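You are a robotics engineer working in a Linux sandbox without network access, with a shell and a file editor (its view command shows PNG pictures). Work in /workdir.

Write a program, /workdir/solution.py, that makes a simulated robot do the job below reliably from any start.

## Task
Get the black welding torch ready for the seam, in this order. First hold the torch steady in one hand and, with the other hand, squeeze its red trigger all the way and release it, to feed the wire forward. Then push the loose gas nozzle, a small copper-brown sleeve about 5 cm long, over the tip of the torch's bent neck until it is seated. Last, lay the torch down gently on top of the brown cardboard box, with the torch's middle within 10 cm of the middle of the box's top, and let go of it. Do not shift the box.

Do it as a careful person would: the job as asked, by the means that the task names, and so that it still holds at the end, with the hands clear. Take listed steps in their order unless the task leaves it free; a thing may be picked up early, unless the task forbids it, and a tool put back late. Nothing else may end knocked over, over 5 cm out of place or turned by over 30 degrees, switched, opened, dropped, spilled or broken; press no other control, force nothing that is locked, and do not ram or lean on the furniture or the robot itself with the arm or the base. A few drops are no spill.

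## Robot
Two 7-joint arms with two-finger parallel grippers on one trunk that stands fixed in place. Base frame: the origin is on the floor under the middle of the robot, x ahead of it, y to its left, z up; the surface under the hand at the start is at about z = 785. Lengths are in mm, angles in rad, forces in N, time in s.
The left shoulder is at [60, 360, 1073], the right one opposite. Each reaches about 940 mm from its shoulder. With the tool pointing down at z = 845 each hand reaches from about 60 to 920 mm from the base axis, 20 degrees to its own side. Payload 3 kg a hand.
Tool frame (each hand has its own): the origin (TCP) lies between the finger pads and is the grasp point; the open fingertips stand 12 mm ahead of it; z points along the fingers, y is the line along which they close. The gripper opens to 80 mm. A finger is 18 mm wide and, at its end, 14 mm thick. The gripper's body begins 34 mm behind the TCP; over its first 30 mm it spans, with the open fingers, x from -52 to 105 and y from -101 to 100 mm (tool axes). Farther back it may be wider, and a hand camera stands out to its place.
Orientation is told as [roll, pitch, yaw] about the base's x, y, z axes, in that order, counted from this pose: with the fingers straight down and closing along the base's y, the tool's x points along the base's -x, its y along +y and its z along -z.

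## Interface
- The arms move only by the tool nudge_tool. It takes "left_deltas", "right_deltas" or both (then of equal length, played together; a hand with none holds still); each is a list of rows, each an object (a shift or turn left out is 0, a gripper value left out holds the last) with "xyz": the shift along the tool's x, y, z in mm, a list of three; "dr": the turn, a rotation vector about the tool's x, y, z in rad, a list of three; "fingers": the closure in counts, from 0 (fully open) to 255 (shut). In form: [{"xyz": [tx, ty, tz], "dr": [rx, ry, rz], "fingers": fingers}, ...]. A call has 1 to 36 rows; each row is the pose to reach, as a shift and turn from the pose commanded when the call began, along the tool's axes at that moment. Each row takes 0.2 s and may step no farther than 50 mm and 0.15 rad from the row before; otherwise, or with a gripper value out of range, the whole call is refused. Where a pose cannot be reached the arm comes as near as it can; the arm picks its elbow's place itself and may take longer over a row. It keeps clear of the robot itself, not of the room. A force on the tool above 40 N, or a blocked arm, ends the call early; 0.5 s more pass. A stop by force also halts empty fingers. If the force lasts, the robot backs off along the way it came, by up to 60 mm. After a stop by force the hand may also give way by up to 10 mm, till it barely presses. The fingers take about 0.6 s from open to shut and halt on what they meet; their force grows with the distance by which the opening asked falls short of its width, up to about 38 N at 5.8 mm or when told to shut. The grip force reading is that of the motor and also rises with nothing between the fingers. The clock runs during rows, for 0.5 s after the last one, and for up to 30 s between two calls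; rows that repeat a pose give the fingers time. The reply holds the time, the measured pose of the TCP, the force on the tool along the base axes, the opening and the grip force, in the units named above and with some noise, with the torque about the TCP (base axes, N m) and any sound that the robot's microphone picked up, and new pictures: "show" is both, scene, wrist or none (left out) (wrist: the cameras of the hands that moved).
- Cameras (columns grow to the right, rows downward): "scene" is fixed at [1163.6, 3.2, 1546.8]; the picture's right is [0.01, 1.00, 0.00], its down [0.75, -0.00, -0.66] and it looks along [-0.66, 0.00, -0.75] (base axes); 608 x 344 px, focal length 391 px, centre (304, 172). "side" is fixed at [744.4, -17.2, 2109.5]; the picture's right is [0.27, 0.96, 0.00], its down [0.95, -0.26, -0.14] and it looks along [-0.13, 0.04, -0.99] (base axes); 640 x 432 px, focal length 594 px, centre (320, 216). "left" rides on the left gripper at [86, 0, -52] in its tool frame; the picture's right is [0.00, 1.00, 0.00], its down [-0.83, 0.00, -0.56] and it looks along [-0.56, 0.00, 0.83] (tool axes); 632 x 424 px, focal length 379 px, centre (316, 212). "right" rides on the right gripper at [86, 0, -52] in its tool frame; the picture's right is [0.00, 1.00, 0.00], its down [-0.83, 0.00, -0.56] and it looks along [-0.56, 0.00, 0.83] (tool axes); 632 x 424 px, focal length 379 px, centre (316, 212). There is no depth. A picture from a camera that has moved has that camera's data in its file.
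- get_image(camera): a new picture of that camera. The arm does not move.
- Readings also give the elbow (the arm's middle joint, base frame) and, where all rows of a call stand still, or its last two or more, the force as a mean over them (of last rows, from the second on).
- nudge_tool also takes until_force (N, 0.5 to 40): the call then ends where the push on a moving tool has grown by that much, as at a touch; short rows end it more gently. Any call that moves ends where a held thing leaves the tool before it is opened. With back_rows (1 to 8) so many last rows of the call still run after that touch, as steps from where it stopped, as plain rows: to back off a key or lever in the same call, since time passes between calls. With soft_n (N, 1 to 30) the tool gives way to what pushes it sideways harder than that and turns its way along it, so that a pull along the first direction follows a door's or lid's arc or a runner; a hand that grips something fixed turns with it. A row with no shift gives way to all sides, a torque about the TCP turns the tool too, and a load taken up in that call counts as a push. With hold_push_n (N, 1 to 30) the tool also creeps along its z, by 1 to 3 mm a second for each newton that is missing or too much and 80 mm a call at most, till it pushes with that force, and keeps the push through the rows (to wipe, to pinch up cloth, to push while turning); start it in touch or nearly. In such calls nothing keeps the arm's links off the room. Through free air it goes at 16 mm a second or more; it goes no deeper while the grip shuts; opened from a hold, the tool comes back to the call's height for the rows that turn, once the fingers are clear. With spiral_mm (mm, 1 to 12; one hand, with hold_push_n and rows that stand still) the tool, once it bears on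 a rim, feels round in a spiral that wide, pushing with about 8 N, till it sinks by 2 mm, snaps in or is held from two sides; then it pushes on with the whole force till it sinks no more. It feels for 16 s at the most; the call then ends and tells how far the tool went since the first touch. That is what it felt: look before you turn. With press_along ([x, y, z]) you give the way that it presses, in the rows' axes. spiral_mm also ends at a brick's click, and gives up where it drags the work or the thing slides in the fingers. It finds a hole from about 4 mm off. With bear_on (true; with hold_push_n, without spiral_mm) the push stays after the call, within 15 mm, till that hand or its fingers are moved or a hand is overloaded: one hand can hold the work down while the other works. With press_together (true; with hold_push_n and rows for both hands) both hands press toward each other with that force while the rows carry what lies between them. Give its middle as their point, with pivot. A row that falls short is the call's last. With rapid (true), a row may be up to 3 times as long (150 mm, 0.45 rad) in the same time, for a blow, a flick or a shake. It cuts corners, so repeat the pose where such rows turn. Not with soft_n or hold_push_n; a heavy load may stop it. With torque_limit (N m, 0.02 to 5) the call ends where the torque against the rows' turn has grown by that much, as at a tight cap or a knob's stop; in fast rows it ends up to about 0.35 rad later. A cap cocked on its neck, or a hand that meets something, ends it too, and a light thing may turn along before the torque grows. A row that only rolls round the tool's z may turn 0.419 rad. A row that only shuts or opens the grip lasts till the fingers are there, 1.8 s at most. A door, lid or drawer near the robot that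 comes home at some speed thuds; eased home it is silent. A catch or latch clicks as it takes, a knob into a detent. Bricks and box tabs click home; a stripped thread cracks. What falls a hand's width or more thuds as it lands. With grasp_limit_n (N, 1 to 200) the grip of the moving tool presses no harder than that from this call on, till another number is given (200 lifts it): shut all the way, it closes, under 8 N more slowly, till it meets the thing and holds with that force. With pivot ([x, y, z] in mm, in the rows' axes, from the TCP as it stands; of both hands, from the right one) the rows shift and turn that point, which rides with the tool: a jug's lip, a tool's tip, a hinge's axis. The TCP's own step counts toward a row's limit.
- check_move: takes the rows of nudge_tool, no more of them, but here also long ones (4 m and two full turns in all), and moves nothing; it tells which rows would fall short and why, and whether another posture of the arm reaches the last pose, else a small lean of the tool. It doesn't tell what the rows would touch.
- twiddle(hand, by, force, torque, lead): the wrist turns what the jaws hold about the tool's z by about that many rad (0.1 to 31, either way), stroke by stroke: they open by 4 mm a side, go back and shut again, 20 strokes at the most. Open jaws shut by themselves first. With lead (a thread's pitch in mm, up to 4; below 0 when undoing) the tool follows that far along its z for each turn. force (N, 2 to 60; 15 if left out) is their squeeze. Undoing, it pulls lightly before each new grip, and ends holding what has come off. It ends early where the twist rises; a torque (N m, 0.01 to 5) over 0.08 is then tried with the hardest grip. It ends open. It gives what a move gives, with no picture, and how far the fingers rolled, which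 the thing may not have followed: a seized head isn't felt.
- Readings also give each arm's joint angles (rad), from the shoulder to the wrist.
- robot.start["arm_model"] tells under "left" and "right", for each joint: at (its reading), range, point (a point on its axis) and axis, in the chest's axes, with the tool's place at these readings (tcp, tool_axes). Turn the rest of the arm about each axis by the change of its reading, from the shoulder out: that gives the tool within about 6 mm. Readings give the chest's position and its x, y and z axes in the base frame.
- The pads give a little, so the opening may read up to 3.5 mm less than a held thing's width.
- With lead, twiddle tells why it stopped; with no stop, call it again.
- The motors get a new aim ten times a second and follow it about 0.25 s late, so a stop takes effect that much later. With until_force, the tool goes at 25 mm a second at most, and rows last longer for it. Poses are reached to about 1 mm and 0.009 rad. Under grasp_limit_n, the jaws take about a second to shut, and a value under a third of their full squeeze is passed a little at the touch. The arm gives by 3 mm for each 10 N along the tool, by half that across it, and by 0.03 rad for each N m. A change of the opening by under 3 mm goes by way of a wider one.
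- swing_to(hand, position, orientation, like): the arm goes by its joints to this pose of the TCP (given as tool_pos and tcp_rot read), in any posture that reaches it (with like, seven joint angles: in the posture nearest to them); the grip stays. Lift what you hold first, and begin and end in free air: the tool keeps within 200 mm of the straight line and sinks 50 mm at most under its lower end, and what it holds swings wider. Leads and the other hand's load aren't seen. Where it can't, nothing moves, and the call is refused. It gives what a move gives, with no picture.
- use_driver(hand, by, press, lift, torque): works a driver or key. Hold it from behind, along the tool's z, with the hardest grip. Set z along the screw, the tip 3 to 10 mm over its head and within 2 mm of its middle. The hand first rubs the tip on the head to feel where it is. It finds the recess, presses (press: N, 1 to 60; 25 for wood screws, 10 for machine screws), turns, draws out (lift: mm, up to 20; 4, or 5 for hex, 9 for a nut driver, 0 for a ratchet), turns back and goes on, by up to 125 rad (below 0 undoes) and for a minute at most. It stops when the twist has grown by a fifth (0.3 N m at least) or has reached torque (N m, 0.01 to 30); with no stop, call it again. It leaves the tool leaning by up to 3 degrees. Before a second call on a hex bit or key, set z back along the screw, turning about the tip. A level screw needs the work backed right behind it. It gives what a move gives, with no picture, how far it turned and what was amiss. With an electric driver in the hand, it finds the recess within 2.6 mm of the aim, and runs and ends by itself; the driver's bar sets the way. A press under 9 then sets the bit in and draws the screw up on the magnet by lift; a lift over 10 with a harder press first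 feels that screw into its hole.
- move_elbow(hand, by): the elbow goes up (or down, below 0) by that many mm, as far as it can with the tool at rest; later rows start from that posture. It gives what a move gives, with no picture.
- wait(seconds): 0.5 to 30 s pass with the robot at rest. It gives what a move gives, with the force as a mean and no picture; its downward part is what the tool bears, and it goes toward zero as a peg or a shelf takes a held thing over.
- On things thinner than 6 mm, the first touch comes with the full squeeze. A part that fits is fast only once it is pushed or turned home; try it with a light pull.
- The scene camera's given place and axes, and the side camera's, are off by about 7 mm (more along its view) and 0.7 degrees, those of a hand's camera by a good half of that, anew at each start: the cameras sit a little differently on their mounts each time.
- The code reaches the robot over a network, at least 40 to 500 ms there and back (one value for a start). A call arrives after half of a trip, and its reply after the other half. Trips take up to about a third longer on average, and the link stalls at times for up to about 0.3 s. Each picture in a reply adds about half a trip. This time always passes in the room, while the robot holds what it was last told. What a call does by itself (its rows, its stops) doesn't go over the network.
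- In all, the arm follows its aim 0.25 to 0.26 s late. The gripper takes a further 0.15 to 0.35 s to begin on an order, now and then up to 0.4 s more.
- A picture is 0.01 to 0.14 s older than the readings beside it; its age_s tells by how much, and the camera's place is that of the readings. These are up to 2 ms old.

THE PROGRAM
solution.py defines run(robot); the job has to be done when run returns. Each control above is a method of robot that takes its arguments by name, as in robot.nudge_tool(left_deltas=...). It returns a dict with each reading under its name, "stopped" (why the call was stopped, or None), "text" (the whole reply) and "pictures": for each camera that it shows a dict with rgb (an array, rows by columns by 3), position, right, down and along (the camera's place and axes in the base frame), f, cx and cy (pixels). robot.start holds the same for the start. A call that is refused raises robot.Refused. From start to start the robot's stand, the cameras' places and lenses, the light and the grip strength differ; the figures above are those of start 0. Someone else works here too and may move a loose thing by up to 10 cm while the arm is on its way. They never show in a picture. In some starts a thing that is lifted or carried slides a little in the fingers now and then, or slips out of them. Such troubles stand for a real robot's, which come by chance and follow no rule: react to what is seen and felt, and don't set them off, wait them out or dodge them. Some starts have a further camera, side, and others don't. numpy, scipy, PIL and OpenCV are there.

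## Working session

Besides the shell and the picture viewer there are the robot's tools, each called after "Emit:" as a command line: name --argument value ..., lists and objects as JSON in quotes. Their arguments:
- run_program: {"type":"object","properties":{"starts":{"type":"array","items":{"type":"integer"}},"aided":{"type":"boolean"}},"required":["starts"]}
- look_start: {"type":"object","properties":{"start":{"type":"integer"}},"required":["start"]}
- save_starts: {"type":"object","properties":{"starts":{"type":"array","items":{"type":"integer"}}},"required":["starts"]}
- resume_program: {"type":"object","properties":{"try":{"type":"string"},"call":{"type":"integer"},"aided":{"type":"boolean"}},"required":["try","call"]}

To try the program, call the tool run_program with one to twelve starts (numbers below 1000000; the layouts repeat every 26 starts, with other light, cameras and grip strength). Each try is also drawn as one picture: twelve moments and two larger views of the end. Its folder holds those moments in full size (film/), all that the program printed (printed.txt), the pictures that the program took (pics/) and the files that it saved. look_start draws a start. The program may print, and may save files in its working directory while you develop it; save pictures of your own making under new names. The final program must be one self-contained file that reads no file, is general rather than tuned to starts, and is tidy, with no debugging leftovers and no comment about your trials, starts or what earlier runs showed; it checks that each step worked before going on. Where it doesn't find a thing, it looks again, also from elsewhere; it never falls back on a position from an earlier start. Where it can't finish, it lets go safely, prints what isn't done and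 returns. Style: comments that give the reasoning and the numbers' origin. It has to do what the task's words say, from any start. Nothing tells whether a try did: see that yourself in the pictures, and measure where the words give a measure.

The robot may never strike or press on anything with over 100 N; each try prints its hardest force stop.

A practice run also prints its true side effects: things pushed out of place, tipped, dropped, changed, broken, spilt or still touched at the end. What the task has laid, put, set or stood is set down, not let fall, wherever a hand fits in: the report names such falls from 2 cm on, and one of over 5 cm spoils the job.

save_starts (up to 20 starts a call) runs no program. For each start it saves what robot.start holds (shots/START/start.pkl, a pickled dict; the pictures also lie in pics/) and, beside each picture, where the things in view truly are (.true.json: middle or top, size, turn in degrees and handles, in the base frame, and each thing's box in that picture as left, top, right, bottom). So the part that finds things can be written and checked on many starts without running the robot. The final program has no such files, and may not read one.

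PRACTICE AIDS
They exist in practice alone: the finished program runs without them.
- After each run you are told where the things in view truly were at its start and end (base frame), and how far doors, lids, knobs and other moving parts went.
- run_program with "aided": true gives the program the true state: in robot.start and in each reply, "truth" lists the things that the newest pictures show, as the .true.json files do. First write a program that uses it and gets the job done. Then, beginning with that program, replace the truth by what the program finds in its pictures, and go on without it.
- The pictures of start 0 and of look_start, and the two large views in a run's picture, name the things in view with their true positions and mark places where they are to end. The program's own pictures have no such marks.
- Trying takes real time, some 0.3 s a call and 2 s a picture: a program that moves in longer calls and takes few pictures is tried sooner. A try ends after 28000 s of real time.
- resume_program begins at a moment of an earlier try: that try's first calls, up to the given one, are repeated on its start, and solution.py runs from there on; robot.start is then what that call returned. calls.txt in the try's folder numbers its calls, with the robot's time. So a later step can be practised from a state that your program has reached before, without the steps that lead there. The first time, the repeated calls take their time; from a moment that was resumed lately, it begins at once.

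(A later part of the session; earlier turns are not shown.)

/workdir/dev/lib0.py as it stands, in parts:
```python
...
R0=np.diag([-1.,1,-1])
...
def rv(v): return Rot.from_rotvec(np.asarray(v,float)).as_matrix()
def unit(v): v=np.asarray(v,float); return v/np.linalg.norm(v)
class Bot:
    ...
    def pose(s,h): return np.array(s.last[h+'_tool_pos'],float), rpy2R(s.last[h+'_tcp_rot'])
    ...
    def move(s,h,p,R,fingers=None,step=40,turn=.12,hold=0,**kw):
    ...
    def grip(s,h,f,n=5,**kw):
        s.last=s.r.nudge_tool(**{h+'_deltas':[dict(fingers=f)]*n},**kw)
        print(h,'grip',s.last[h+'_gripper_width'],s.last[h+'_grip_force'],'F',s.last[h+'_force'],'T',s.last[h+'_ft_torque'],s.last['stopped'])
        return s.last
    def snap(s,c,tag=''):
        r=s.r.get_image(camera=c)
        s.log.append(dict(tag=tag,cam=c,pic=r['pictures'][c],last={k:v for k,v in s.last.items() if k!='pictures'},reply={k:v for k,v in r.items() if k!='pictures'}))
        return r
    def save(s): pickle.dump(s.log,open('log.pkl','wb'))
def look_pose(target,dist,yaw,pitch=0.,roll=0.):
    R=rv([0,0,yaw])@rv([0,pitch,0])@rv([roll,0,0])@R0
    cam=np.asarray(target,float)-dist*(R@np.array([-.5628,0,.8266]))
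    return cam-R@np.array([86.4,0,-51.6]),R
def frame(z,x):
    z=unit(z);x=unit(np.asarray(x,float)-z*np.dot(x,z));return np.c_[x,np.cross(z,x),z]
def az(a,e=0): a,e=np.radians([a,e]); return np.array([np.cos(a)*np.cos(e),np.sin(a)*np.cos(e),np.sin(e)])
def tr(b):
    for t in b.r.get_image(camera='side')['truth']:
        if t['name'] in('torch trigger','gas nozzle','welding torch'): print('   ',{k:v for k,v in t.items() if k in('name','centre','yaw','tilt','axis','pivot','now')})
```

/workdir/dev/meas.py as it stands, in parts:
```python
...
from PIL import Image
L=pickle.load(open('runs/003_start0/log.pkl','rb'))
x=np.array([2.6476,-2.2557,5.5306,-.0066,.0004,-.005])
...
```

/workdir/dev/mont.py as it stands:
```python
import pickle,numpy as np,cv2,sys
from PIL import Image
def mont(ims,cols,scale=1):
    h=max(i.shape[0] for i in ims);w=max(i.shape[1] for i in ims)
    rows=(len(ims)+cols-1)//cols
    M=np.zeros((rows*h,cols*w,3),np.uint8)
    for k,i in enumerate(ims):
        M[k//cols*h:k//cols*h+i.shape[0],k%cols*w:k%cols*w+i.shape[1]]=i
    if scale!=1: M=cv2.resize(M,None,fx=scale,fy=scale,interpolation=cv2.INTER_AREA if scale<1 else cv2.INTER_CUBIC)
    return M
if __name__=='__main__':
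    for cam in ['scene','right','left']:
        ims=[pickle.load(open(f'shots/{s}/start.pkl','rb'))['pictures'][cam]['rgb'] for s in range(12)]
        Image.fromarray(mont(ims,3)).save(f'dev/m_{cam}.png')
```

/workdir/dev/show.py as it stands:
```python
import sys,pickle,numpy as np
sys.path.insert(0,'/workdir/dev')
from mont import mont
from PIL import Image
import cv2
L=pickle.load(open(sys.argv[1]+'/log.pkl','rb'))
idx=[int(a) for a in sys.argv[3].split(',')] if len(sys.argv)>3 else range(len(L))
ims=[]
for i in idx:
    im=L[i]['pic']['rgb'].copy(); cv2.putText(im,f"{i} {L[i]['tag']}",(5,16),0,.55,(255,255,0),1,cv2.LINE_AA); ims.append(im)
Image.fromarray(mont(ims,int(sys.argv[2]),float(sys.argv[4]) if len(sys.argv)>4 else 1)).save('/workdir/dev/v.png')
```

View /workdir/dev/v.png

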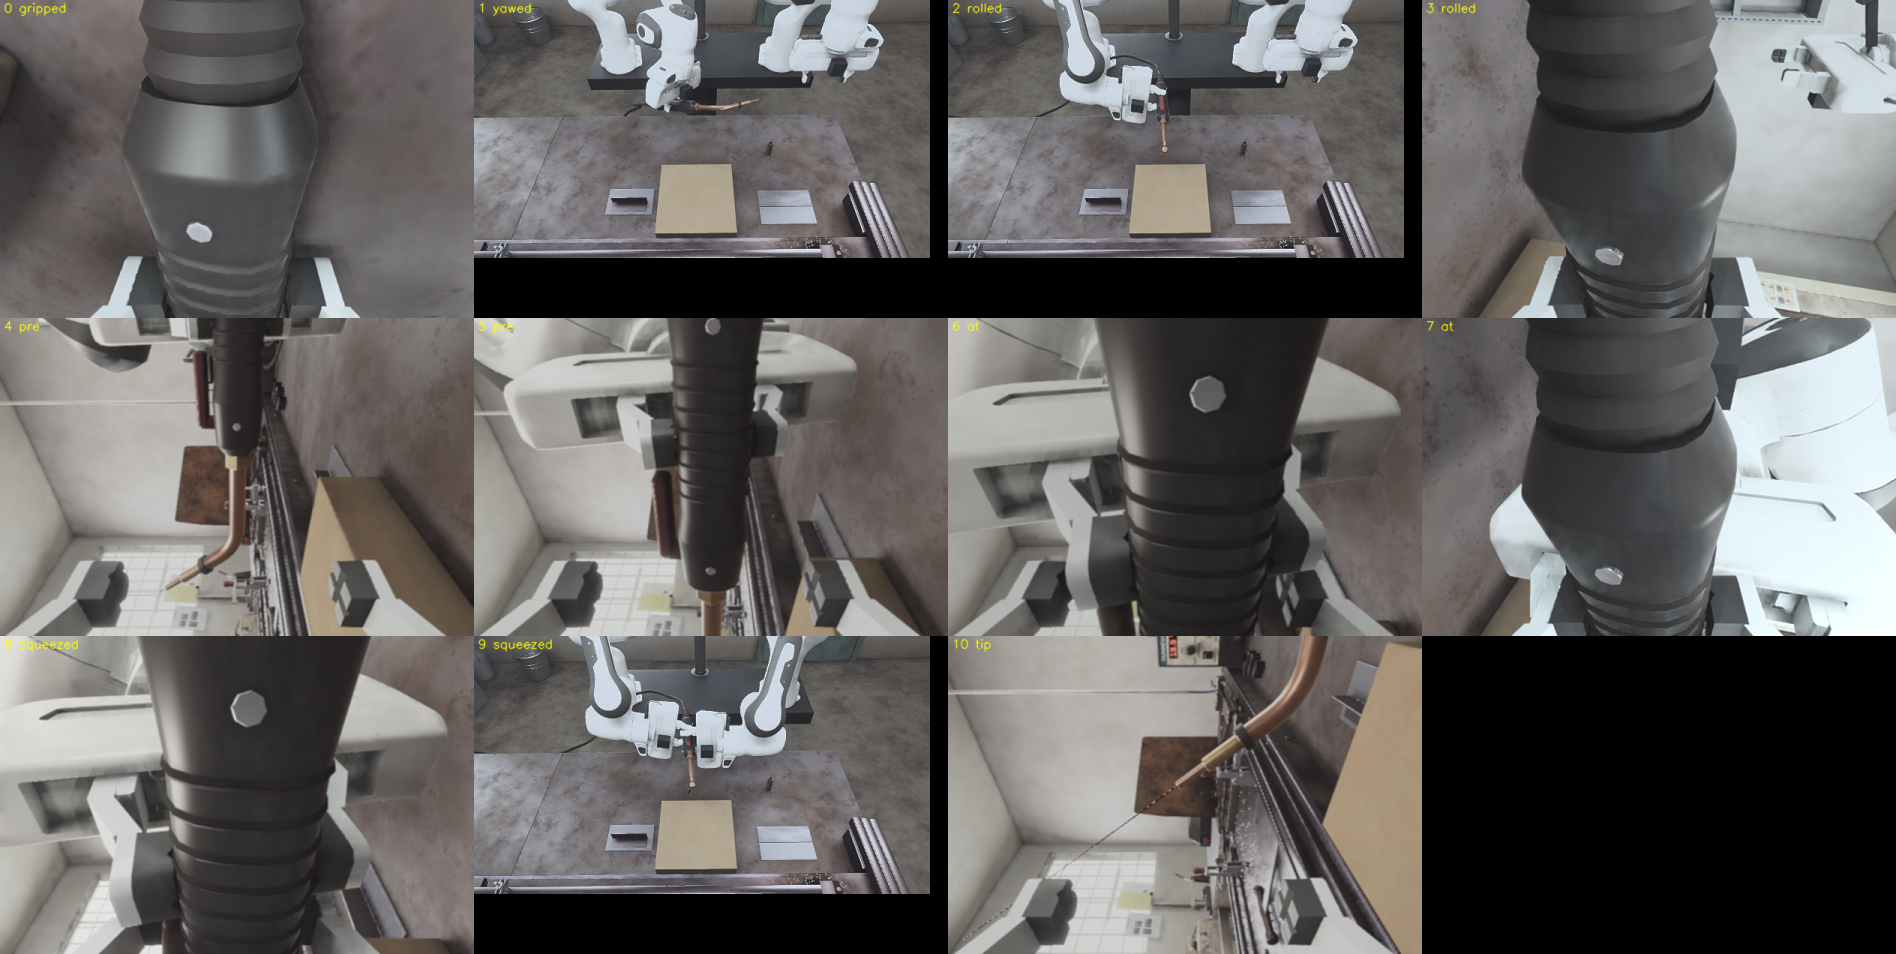

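```bash
cd /workdir; cat >> dev/lib0.py <<'E'
def truth(b,cam='side'):
    return {t['name']:t for t in b.r.get_image(camera=cam)['truth']}
def torch_truth(b,cam='side'):
    T=truth(b,cam); g=T['torch trigger']; w=unit(g['axis']); pv=np.array(g['pivot'],float)
    c=np.array(T['welding torch']['centre'],float)
    return T,w,pv,c
def inhand(b):
    T,w,pv,c=torch_truth(b); p,R=b.pose('right')
    print('    in hand: w',(R.T@w).round(2),'pivot',(R.T@(pv-p)).round(),'T tool',(R.T@b.last['right_ft_torque']).round(2),'now',T['torch trigger']['now'])
E
cat > dev/e4.py <<'E'
def run(robot):
    b=Bot(robot);Z=np.array([0,0,1.])
    U=az(130.5);V=np.cross(Z,U);O=np.array([559.9,-55.8,803.5]);T=np.c_[U,V,Z]
    lean=np.radians(4);ug=-62
    R=frame(-(Z*np.cos(lean)+V*np.sin(lean)),U)
    G=O+ug*U
    b.move('left',[560,330,1060],R0)
    b.move('right',G-100*R[:,2],R,fingers=70)
    b.move('right',G-25*R[:,2],R,step=20,hold=2)
    b.move('right',G,R,step=5,hold=2,until_force=6)
    b.grip('right',255)
    b.snap('right','gripped')
    for z in (10,30,100):
        b.move('right',G+z*Z,R,step=10,hold=3);inhand(b)
    rel=T.T@R
    G2=np.array([590,-60,945.])
    for a,r in ((145,0),(155,-30),(165,-60),(170,-90)):
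        T2=np.c_[az(a),az(a+90),Z]@rv([np.radians(r),0,0])
        b.move('right',G2,T2@rel,step=20,turn=.08,hold=3);inhand(b)
    b.snap('scene','rolled');b.snap('right','rolled');print(b.last['right_joint angles'])
    Rl=frame(T2[:,2],T2[:,0]);P=G2+T2@[-28-ug,6,0]
    b.move('left',P+[0,200,40],frame(az(-90,-40),T2[:,0]))
    b.move('left',P+T2@[-40,0,-130],Rl,hold=2);b.snap('left','pre')
    b.move('left',P+T2@[0,0,-70],Rl,hold=2);b.snap('left','pre')
    b.move('left',P,Rl,step=10,hold=2,until_force=5);b.snap('left','at');b.snap('right','at');print(b.last['left_joint angles'])
    b.grip('left',80,n=2)
    b.grip('left',255,n=2);inhand(b)
    b.grip('left',0,n=2);inhand(b)
    b.move('left',P+T2@[0,0,-100],Rl,step=20)
    b.move('left',P+T2@[170,50,-150],Rl,hold=2);b.snap('left','tip')
    b.move('left',P+[0,250,40],frame(az(-90,-40),T2[:,0]))
    for a,r in ((155,-30),(130,0),(110,0),(90,0),(75,0)):
        T2=np.c_[az(a),az(a+90),Z]@rv([np.radians(r),0,0])
        b.move('right',G2 if a>120 else [550,-60,900],T2@rel,step=20,turn=.08,hold=3);inhand(b)
    b.snap('side','work')
    b.move('right',[550,-60,800],T2@rel,step=10,until_force=8);inhand(b)
    b.grip('right',70);inhand(b)
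    b.move('right',[550,-60,900],T2@rel);tr(b);b.snap('side','released');b.snap('scene','released')
    b.save()
E
cat dev/lib0.py dev/e4.py > solution.py
```

```text
(no output)
```

Emit:
run_program --starts '[0]' --aided true

```text
start 0: the program ran to its end; ended at 85 s after 58 calls; force stops 0; side effects: none; picture: runs/007_start0/film.png
truly, at the start (base frame, mm): welding torch middle [532.0, -74.0, 804.0], turned -90.0 degrees; torch trigger middle [552.0, -84.0, 803.0], turned to -0.0 degrees (shut 0.0, open 8.0); wire carton middle [790.0, -10.0, 820.0], turned -90.0 degrees; gas nozzle middle [600.0, 220.0, 811.0], turned -90.0 degrees; butt joint plate middle [764.0, 240.0, 787.0], turned -90.0 degrees; butt joint plate middle [816.0, 240.0, 787.0], turned -90.0 degrees; angle bracket middle [787.0, -200.0, 804.0], turned -90.0 degrees; fillet base plate middle [770.0, -200.0, 787.0], turned -90.0 degrees; box section offcut middle [830.0, 442.0, 812.0], turned 0.0 degrees
truly, at the end (base frame, mm): welding torch middle [528.0, 10.0, 799.0], turned -142.0 degrees; torch trigger middle [533.0, -12.0, 800.0], turned to -0.0 degrees (shut 0.0, open 8.0); wire carton middle [790.0, -10.0, 820.0], turned -90.0 degrees; gas nozzle middle [600.0, 220.0, 811.0], turned -90.0 degrees; fillet base plate middle [770.0, -200.0, 787.0], turned -90.0 degrees; angle bracket middle [787.0, -200.0, 804.0], turned -90.0 degrees; butt joint plate middle [764.0, 240.0, 787.0], turned -90.0 degrees; butt joint plate middle [816.0, 240.0, 787.0], turned -90.0 degrees; box section offcut middle [830.0, 442.0, 812.0], turned 0.0 degrees; near frame rail middle [945.0, -158.0, 869.0], turned -90.0 degrees
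truly, parts that move: torch trigger turns from 0 (shut) to 8 (open) degrees: -0 at the start, -0 to 8 on the way, -0 at the end
5 0.1 F [0.3, 0.1, 0.1] T [0.0, -0.02, -0.02] None
    in hand: w [ 0.21  0.06 -0.98] pivot [ 66. -18.  16.] T tool [ 0.34 -0.23  0.11] now -0.0
left t 51.8 pos [572.5  43.8 939.4] err [-1.4 -0.6  0.4] 0.004 F [-0.9, 1.1, -0.1] T [0.01, 0.0, 0.02] w 79.5 None
left t 54.0 pos [416.8 125.5 889. ] err [1.7 2.4 0. ] 0.006 F [0.9, -0.3, -0.3] T [0.02, 0.01, 0.0] w 79.5 None
left t 56.5 pos [555.7 195.2 979.4] err [-0.8 -0.7  0.4] 0.008 F [0.1, 0.2, -0.4] T [-0.02, -0.01, -0.01] w 79.5 None
right t 60.7 pos [590.2 -58.7 945.5] err [0.2 1.3 0.5] 0.018 F [-0.9, -1.4, -6.7] T [-0.01, 0.06, -0.16] w 34.3 None
    in hand: w [ 0.31  0.03 -0.95] pivot [ 64. -19.  25.] T tool [ 0.03 -0.05  0.16] now -0.0
right t 64.4 pos [589.8 -60.5 945. ] err [-0.2 -0.5  0. ] 0.004 F [0.2, -0.2, -6.1] T [0.2, -0.13, -0.03] w 34.3 None
    in hand: w [ 0.31  0.03 -0.95] pivot [ 64. -18.  25.] T tool [-0.23  0.07  0.03] now -0.0
right t 67.3 pos [550.5 -59.  900.1] err [0.5 1.  0.1] 0.005 F [-0.1, -0.1, -6.3] T [0.14, -0.21, 0.1] w 34.3 None
    in hand: w [ 0.31  0.03 -0.95] pivot [ 64. -18.  25.] T tool [-0.25  0.07 -0.1 ] now -0.0
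right t 70.2 pos [549.3 -60.3 900. ] err [-0.7 -0.3  0. ] 0.003 F [0.1, -1.1, -6.4] T [0.05, -0.26, 0.26] w 34.3 None
    in hand: w [ 0.31  0.03 -0.95] pivot [ 64. -18.  25.] T tool [-0.26  0.07 -0.26] now -0.0
right t 72.8 pos [550.3 -60.5 899.9] err [ 0.3 -0.5 -0.1] 0.006 F [0.8, -0.6, -6.9] T [0.05, -0.33, 0.35] w 34.3 None
    in hand: w [ 0.31  0.03 -0.95] pivot [ 63. -19.  25.] T tool [-0.31  0.16 -0.34] now -0.0
right t 78.6 pos [550.1 -59.7 808.3] err [0.1 0.3 8.3] 0.01 F [-0.1, -0.5, -2.5] T [-0.03, -0.15, 0.35] w 34.2 stopped in row 10 (right hand): the force on the tool changed by as much as was asked; the commanded pose now lies on the row's line, as far along as the tool got
    in hand: w [ 0.04 -0.01 -1.  ] pivot [ 67. -21.   6.] T tool [-0.15  0.03 -0.35] now -0.0
right grip 58.3 0.0 F [-0.3, -0.4, 0.9] T [0.02, 0.0, -0.02] None
    in hand: w [ 0.03 -0.06 -1.  ] pivot [ 62. -26.   6.] T tool [0.01 0.02 0.02] now -0.0
right t 83.2 pos [549.9 -62.1 898.7] err [-0.1 -2.1 -1.3] 0.007 F [-0.7, -0.6, -0.3] T [-0.02, -0.01, 0.01] w 58.3 None
    {'name': 'welding torch', 'centre': [528.0, 10.0, 799.0], 'yaw': -142.0, 'tilt': 97}
    {'name': 'torch trigger', 'centre': [533.0, -12.0, 800.0], 'axis': [-0.12, 0.06, 0.99], 'pivot': [542.0, 8.0, 800.0], 'now': -0.0}
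    {'name': 'gas nozzle', 'centre': [600.0, 220.0, 811.0], 'yaw': -90.0, 'tilt': 0}
```

```bash
cd /workdir; head -36 runs/007_start0/printed.txt | grep -v nozzle| cut -c1-150; python3 dev/show.py runs/007_start0 4 0,1,2,3,4,5,6,7,8,9,10 0.75
```

```text
left t 1.5 pos [ 559.9  329.6 1061. ] err [-0.1 -0.4  1. ] 0.002 F [0.3, -0.1, 0.0] T [0.06, 0.0, 0.01] w 79.7 None
right t 3.9 pos [ 597.5 -106.6  903.9] err [2.6 0.9 0.6] 0.003 F [-0.4, -1.4, 0.4] T [0.04, -0.03, 0.0] w 57.9 None
right t 5.8 pos [ 596.6 -103.9  827.9] err [-2.2  0.2 -0.5] 0.0 F [-0.9, 0.8, 0.5] T [0.0, 0.01, 0.0] w 57.9 None
right t 8.1 pos [ 600.3 -103.4  803.8] err [ 0.1 -0.5  0.3] 0.0 F [-0.5, -0.4, 0.6] T [0.0, 0.0, 0.0] w 57.9 None
right grip 34.6 37.5 F [-0.8, 0.9, -0.8] T [-0.02, -0.01, -0.03] None
right t 12.2 pos [ 600.1 -103.6  813. ] err [-0.1 -0.7 -0.5] 0.001 F [-0.4, 1.1, -5.3] T [-0.04, -0.03, 0.05] w 34.6 None
    in hand: w [ 0.    0.08 -1.  ] pivot [ 68. -20.  -0.] T tool [ 0.   -0.05 -0.05] now -0.0
right t 14.8 pos [ 600.  -102.9  833.4] err [-0.2  0.  -0.1] 0.003 F [-0.3, 0.5, -5.4] T [0.02, -0.09, -0.04] w 34.6 None
    in hand: w [ 0.    0.09 -1.  ] pivot [ 68. -20.  -1.] T tool [-0.08 -0.05  0.04] now -0.0
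right t 18.2 pos [ 600.2 -102.9  903.2] err [ 0.   0.  -0.3] 0.005 F [-0.4, 0.5, -6.4] T [0.13, -0.08, -0.05] w 34.6 None
    in hand: w [ 0.    0.08 -1.  ] pivot [ 67. -20.  -0.] T tool [-0.15  0.04  0.05] now -0.0
right t 20.9 pos [589.9 -58.4 943.8] err [-0.1  1.6 -1.2] 0.004 F [-0.3, -0.7, -6.2] T [0.18, -0.07, -0.18] w 34.6 None
    in hand: w [ 0.01  0.08 -1.  ] pivot [ 68. -20.  -1.] T tool [-0.19  0.03  0.18] now -0.0
right t 24.1 pos [589.4 -61.7 947. ] err [-0.6 -1.7  2. ] 0.006 F [-1.6, 0.2, -6.9] T [-0.01, 0.09, -0.28] w 34.6 None
    in hand: w [ 0.02  0.08 -1.  ] pivot [ 68. -20.  -0.] T tool [ 0.05 -0.09  0.28] now -0.0
right t 27.4 pos [589.6 -59.2 945.7] err [-0.4  0.8  0.7] 0.011 F [-1.0, -1.1, -5.9] T [-0.15, 0.2, -0.3] w 34.8 None
    in hand: w [ 0.21  0.06 -0.98] pivot [ 66. -19.  16.] T tool [ 0.2  -0.2   0.27] now -0.0
right t 30.6 pos [590.9 -60.8 943.5] err [ 0.9 -0.8 -1.5] 0.006 F [-2.2, -1.7, -4.9] T [-0.35, 0.21, -0.26] w 34.8 None
    in hand: w [ 0.21  0.06 -0.98] pivot [ 67. -19.  16.] T tool [ 0.38 -0.27  0.13] now -0.0
[-0.604, 0.719, 0.873, 2.162, 1.653, 1.037, -1.215]
left t 34.3 pos [556.9 147.3 977.3] err [ 0.4  1.4 -1.7] 0.004 F [-0.2, -1.4, 1.1] T [0.03, 0.0, -0.03] w 79.7 None
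left t 36.7 pos [618.   67.1 940.2] err [-0.5  0.1  1.2] 0.004 F [0.9, -0.4, -0.6] T [-0.01, 0.02, 0.01] w 79.7 None
left t 38.6 pos [567.6  13.5 938.9] err [-1.1 -1.3 -0.1] 0.003 F [-0.1, 0.7, -0.2] T [0.01, 0.02, 0.03] w 79.7 None
left t 43.1 pos [557.3 -54.2 938.9] err [ 0.8 -0.1 -0.1] 0.005 F [-0.8, -0.1, 0.7] T [-0.02, -0.02, -0.01] w 79.7 None
[0.187, 0.614, 0.232, 1.955, 1.669, 1.353, -1.005]
left grip 55.0 0.0 F [0.5, 0.7, -0.8] T [0.0, 0.01, 0.01] None
left grip 43.8 37.6 F [1.5, -0.2, 2.6] T [0.02, 0.01, -0.03] None
    in hand: w [ 0.21  0.06 -0.98] pivot [ 66. -19.  16.] T tool [ 0.42 -0.21  0.07] now 8.0
left grip 79.5 0.1 F [0.3, 0.1, 0.1] T [0.0, -0.02, -0.02] None
    in hand: w [ 0.21  0.06 -0.98] pivot [ 66. -18.  16.] T tool [ 0.34 -0.23  0.11] now -0.0
left t 51.8 pos [572.5  43.8 939.4] err [-1.4 -0.6  0.4] 0.004 F [-0.9, 1.1, -0.1] T [0.01, 0.0, 0.02] w 79.5 None
left t 54.0 pos [416.8 125.5 889. ] err [1.7 2.4 0. ] 0.006 F [0.9, -0.3, -0.3] T [0.02, 0.01, 0.0] w 79.5 None
left t 56.5 pos [555.7 195.2 979.4] err [-0.8 -0.7  0.4] 0.008 F [0.1, 0.2, -0.4] T [-0.02, -0.01, -0.01] w 79.5 None
right t 60.7 pos [590.2 -58.7 945.5] err [0.2 1.3 0.5] 0.018 F [-0.9, -1.4, -6.7] T [-0.01, 0.06, -0.16] w 34.3 None
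    in hand: w [ 0.31  0.03 -0.95] pivot [ 64. -19.  25.] T tool [ 0.03 -0.05  0.16] now -0.0
right t 64.4 pos [589.8 -60.5 945. ] err [-0.2 -0.5  0. ] 0.004 F [0.2, -0.2, -6.1] T [0.2, -0.13, -0.03] w 34.3 None
```

View /workdir/dev/v.png

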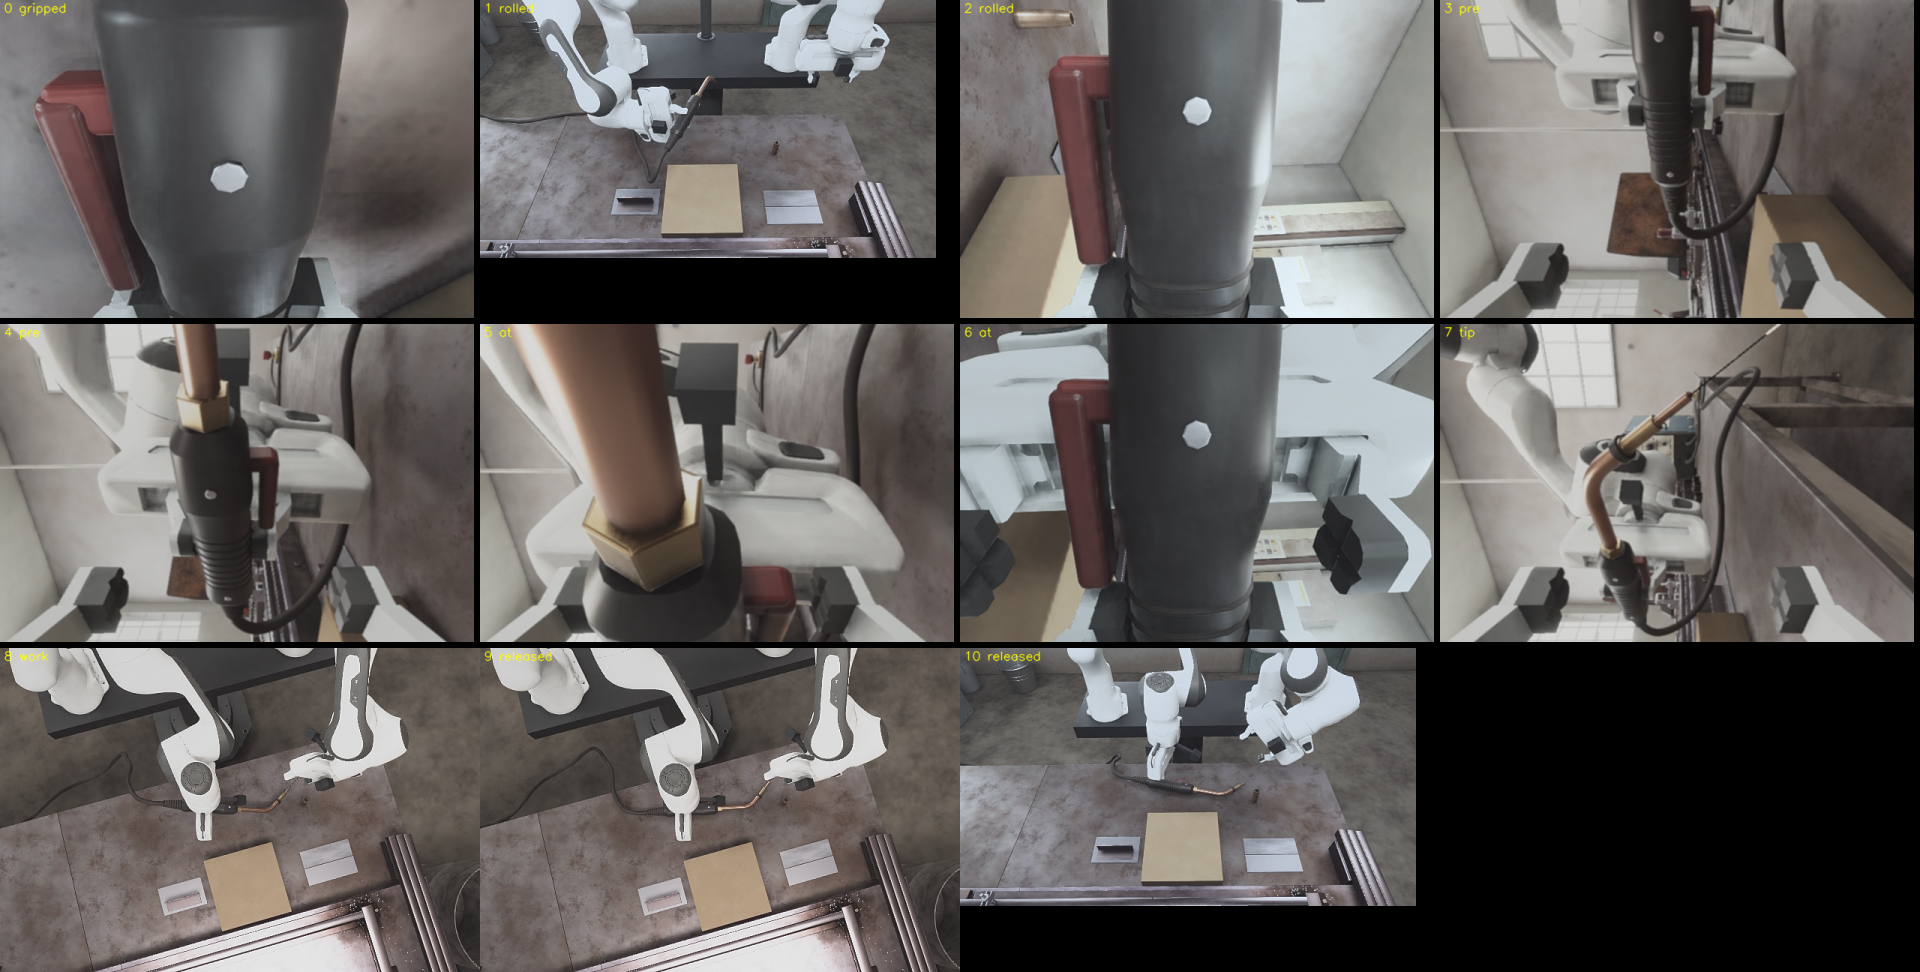

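```bash
cd /workdir; cat > dev/col.py <<'E'
import sys; sys.path.insert(0,'/workdir/dev')
from cal import *
from mont import mont
from PIL import Image
ims=[]
def feats(rgb,ref=None):
    f=np.log(cv2.GaussianBlur(rgb.astype(np.float32),(0,0),1)+8)
    if ref is None: ref=np.median(f[:300].reshape(-1,3),0)
    f=f-ref
    return f.mean(2),f[...,0]-f[...,1],f[...,1]-f[...,2],ref
pics=[pickle.load(open(f'shots/{s}/start.pkl','rb'))['pictures']['right']['rgb'] for s in (0,10,7)]
L=pickle.load(open('runs/007_start0/log.pkl','rb'));pics+=[L[4]['pic']['rgb'],L[7]['pic']['rgb']]
L=pickle.load(open('runs/003_start0/log.pkl','rb'));pics+=[L[8]['pic']['rgb']]
for p in pics:
    l,a,b,ref=feats(p);print(ref.round(2))
    ims+=[p]+[np.repeat(np.clip(128+x*k,0,255).astype(np.uint8)[...,None],3,2) for x,k in ((a,400),(b,400))]
Image.fromarray(mont(ims,6,.5)).save('dev/v.png')
E
python3 dev/col.py
```

```text
[4.84 4.8  4.81]
[5.03 4.89 4.85]
[4.92 4.85 4.84]
[4.85 4.82 4.79]
[4.84 4.8  4.77]
[4.85 4.75 4.72]
```

View /workdir/dev/v.png

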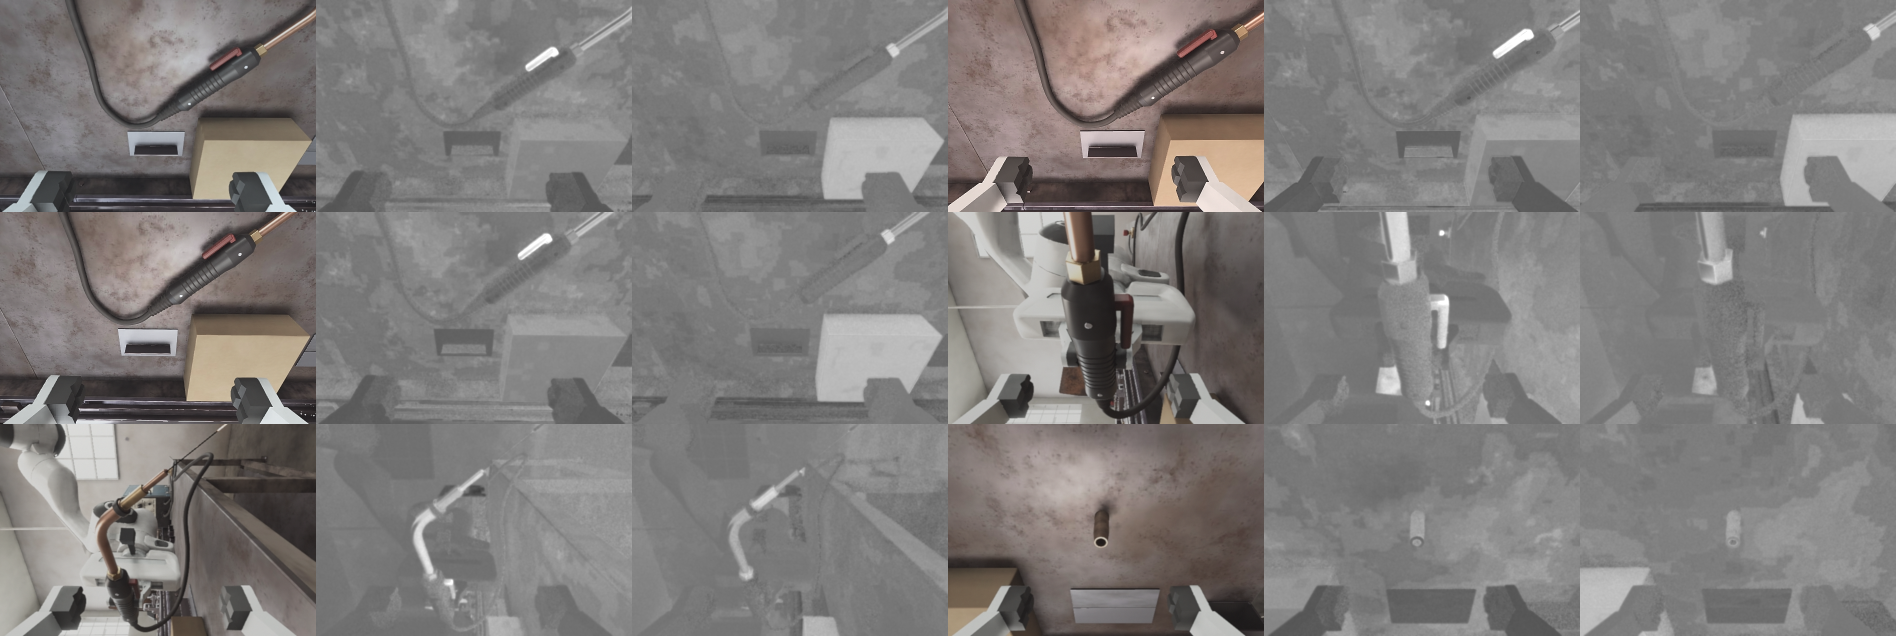

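```bash
cd /workdir; cat > dev/e5.py <<'E'
def run(robot):
    b=Bot(robot)
    b.move('left',[480,380,1100],R0)
    for h,s,tg in (('right',-1,[560,-110,785]),('left',1,[600,190,785])):
        for k,(d,yaw,pitch,roll) in enumerate([(400,0,.55,0),(340,.8*s,.25,-.2*s),(340,-.7*s,.3,.15*s)]):
            p,R=look_pose(tg,d,yaw,pitch,roll)
            b.move(h,p,R,hold=1);b.snap(h,f'{h}{k}')
        p,R=look_pose([720,70*s-50,785],420,-.15*s,-.1)
        b.move(h,p,R,hold=1);b.snap(h,f'{h}3')
        b.move(h,[480,380*s,1100],R0)
    b.snap('side','end')
    b.save()
E
cat dev/lib0.py dev/e5.py > solution.py
```

```text
(no output)
```

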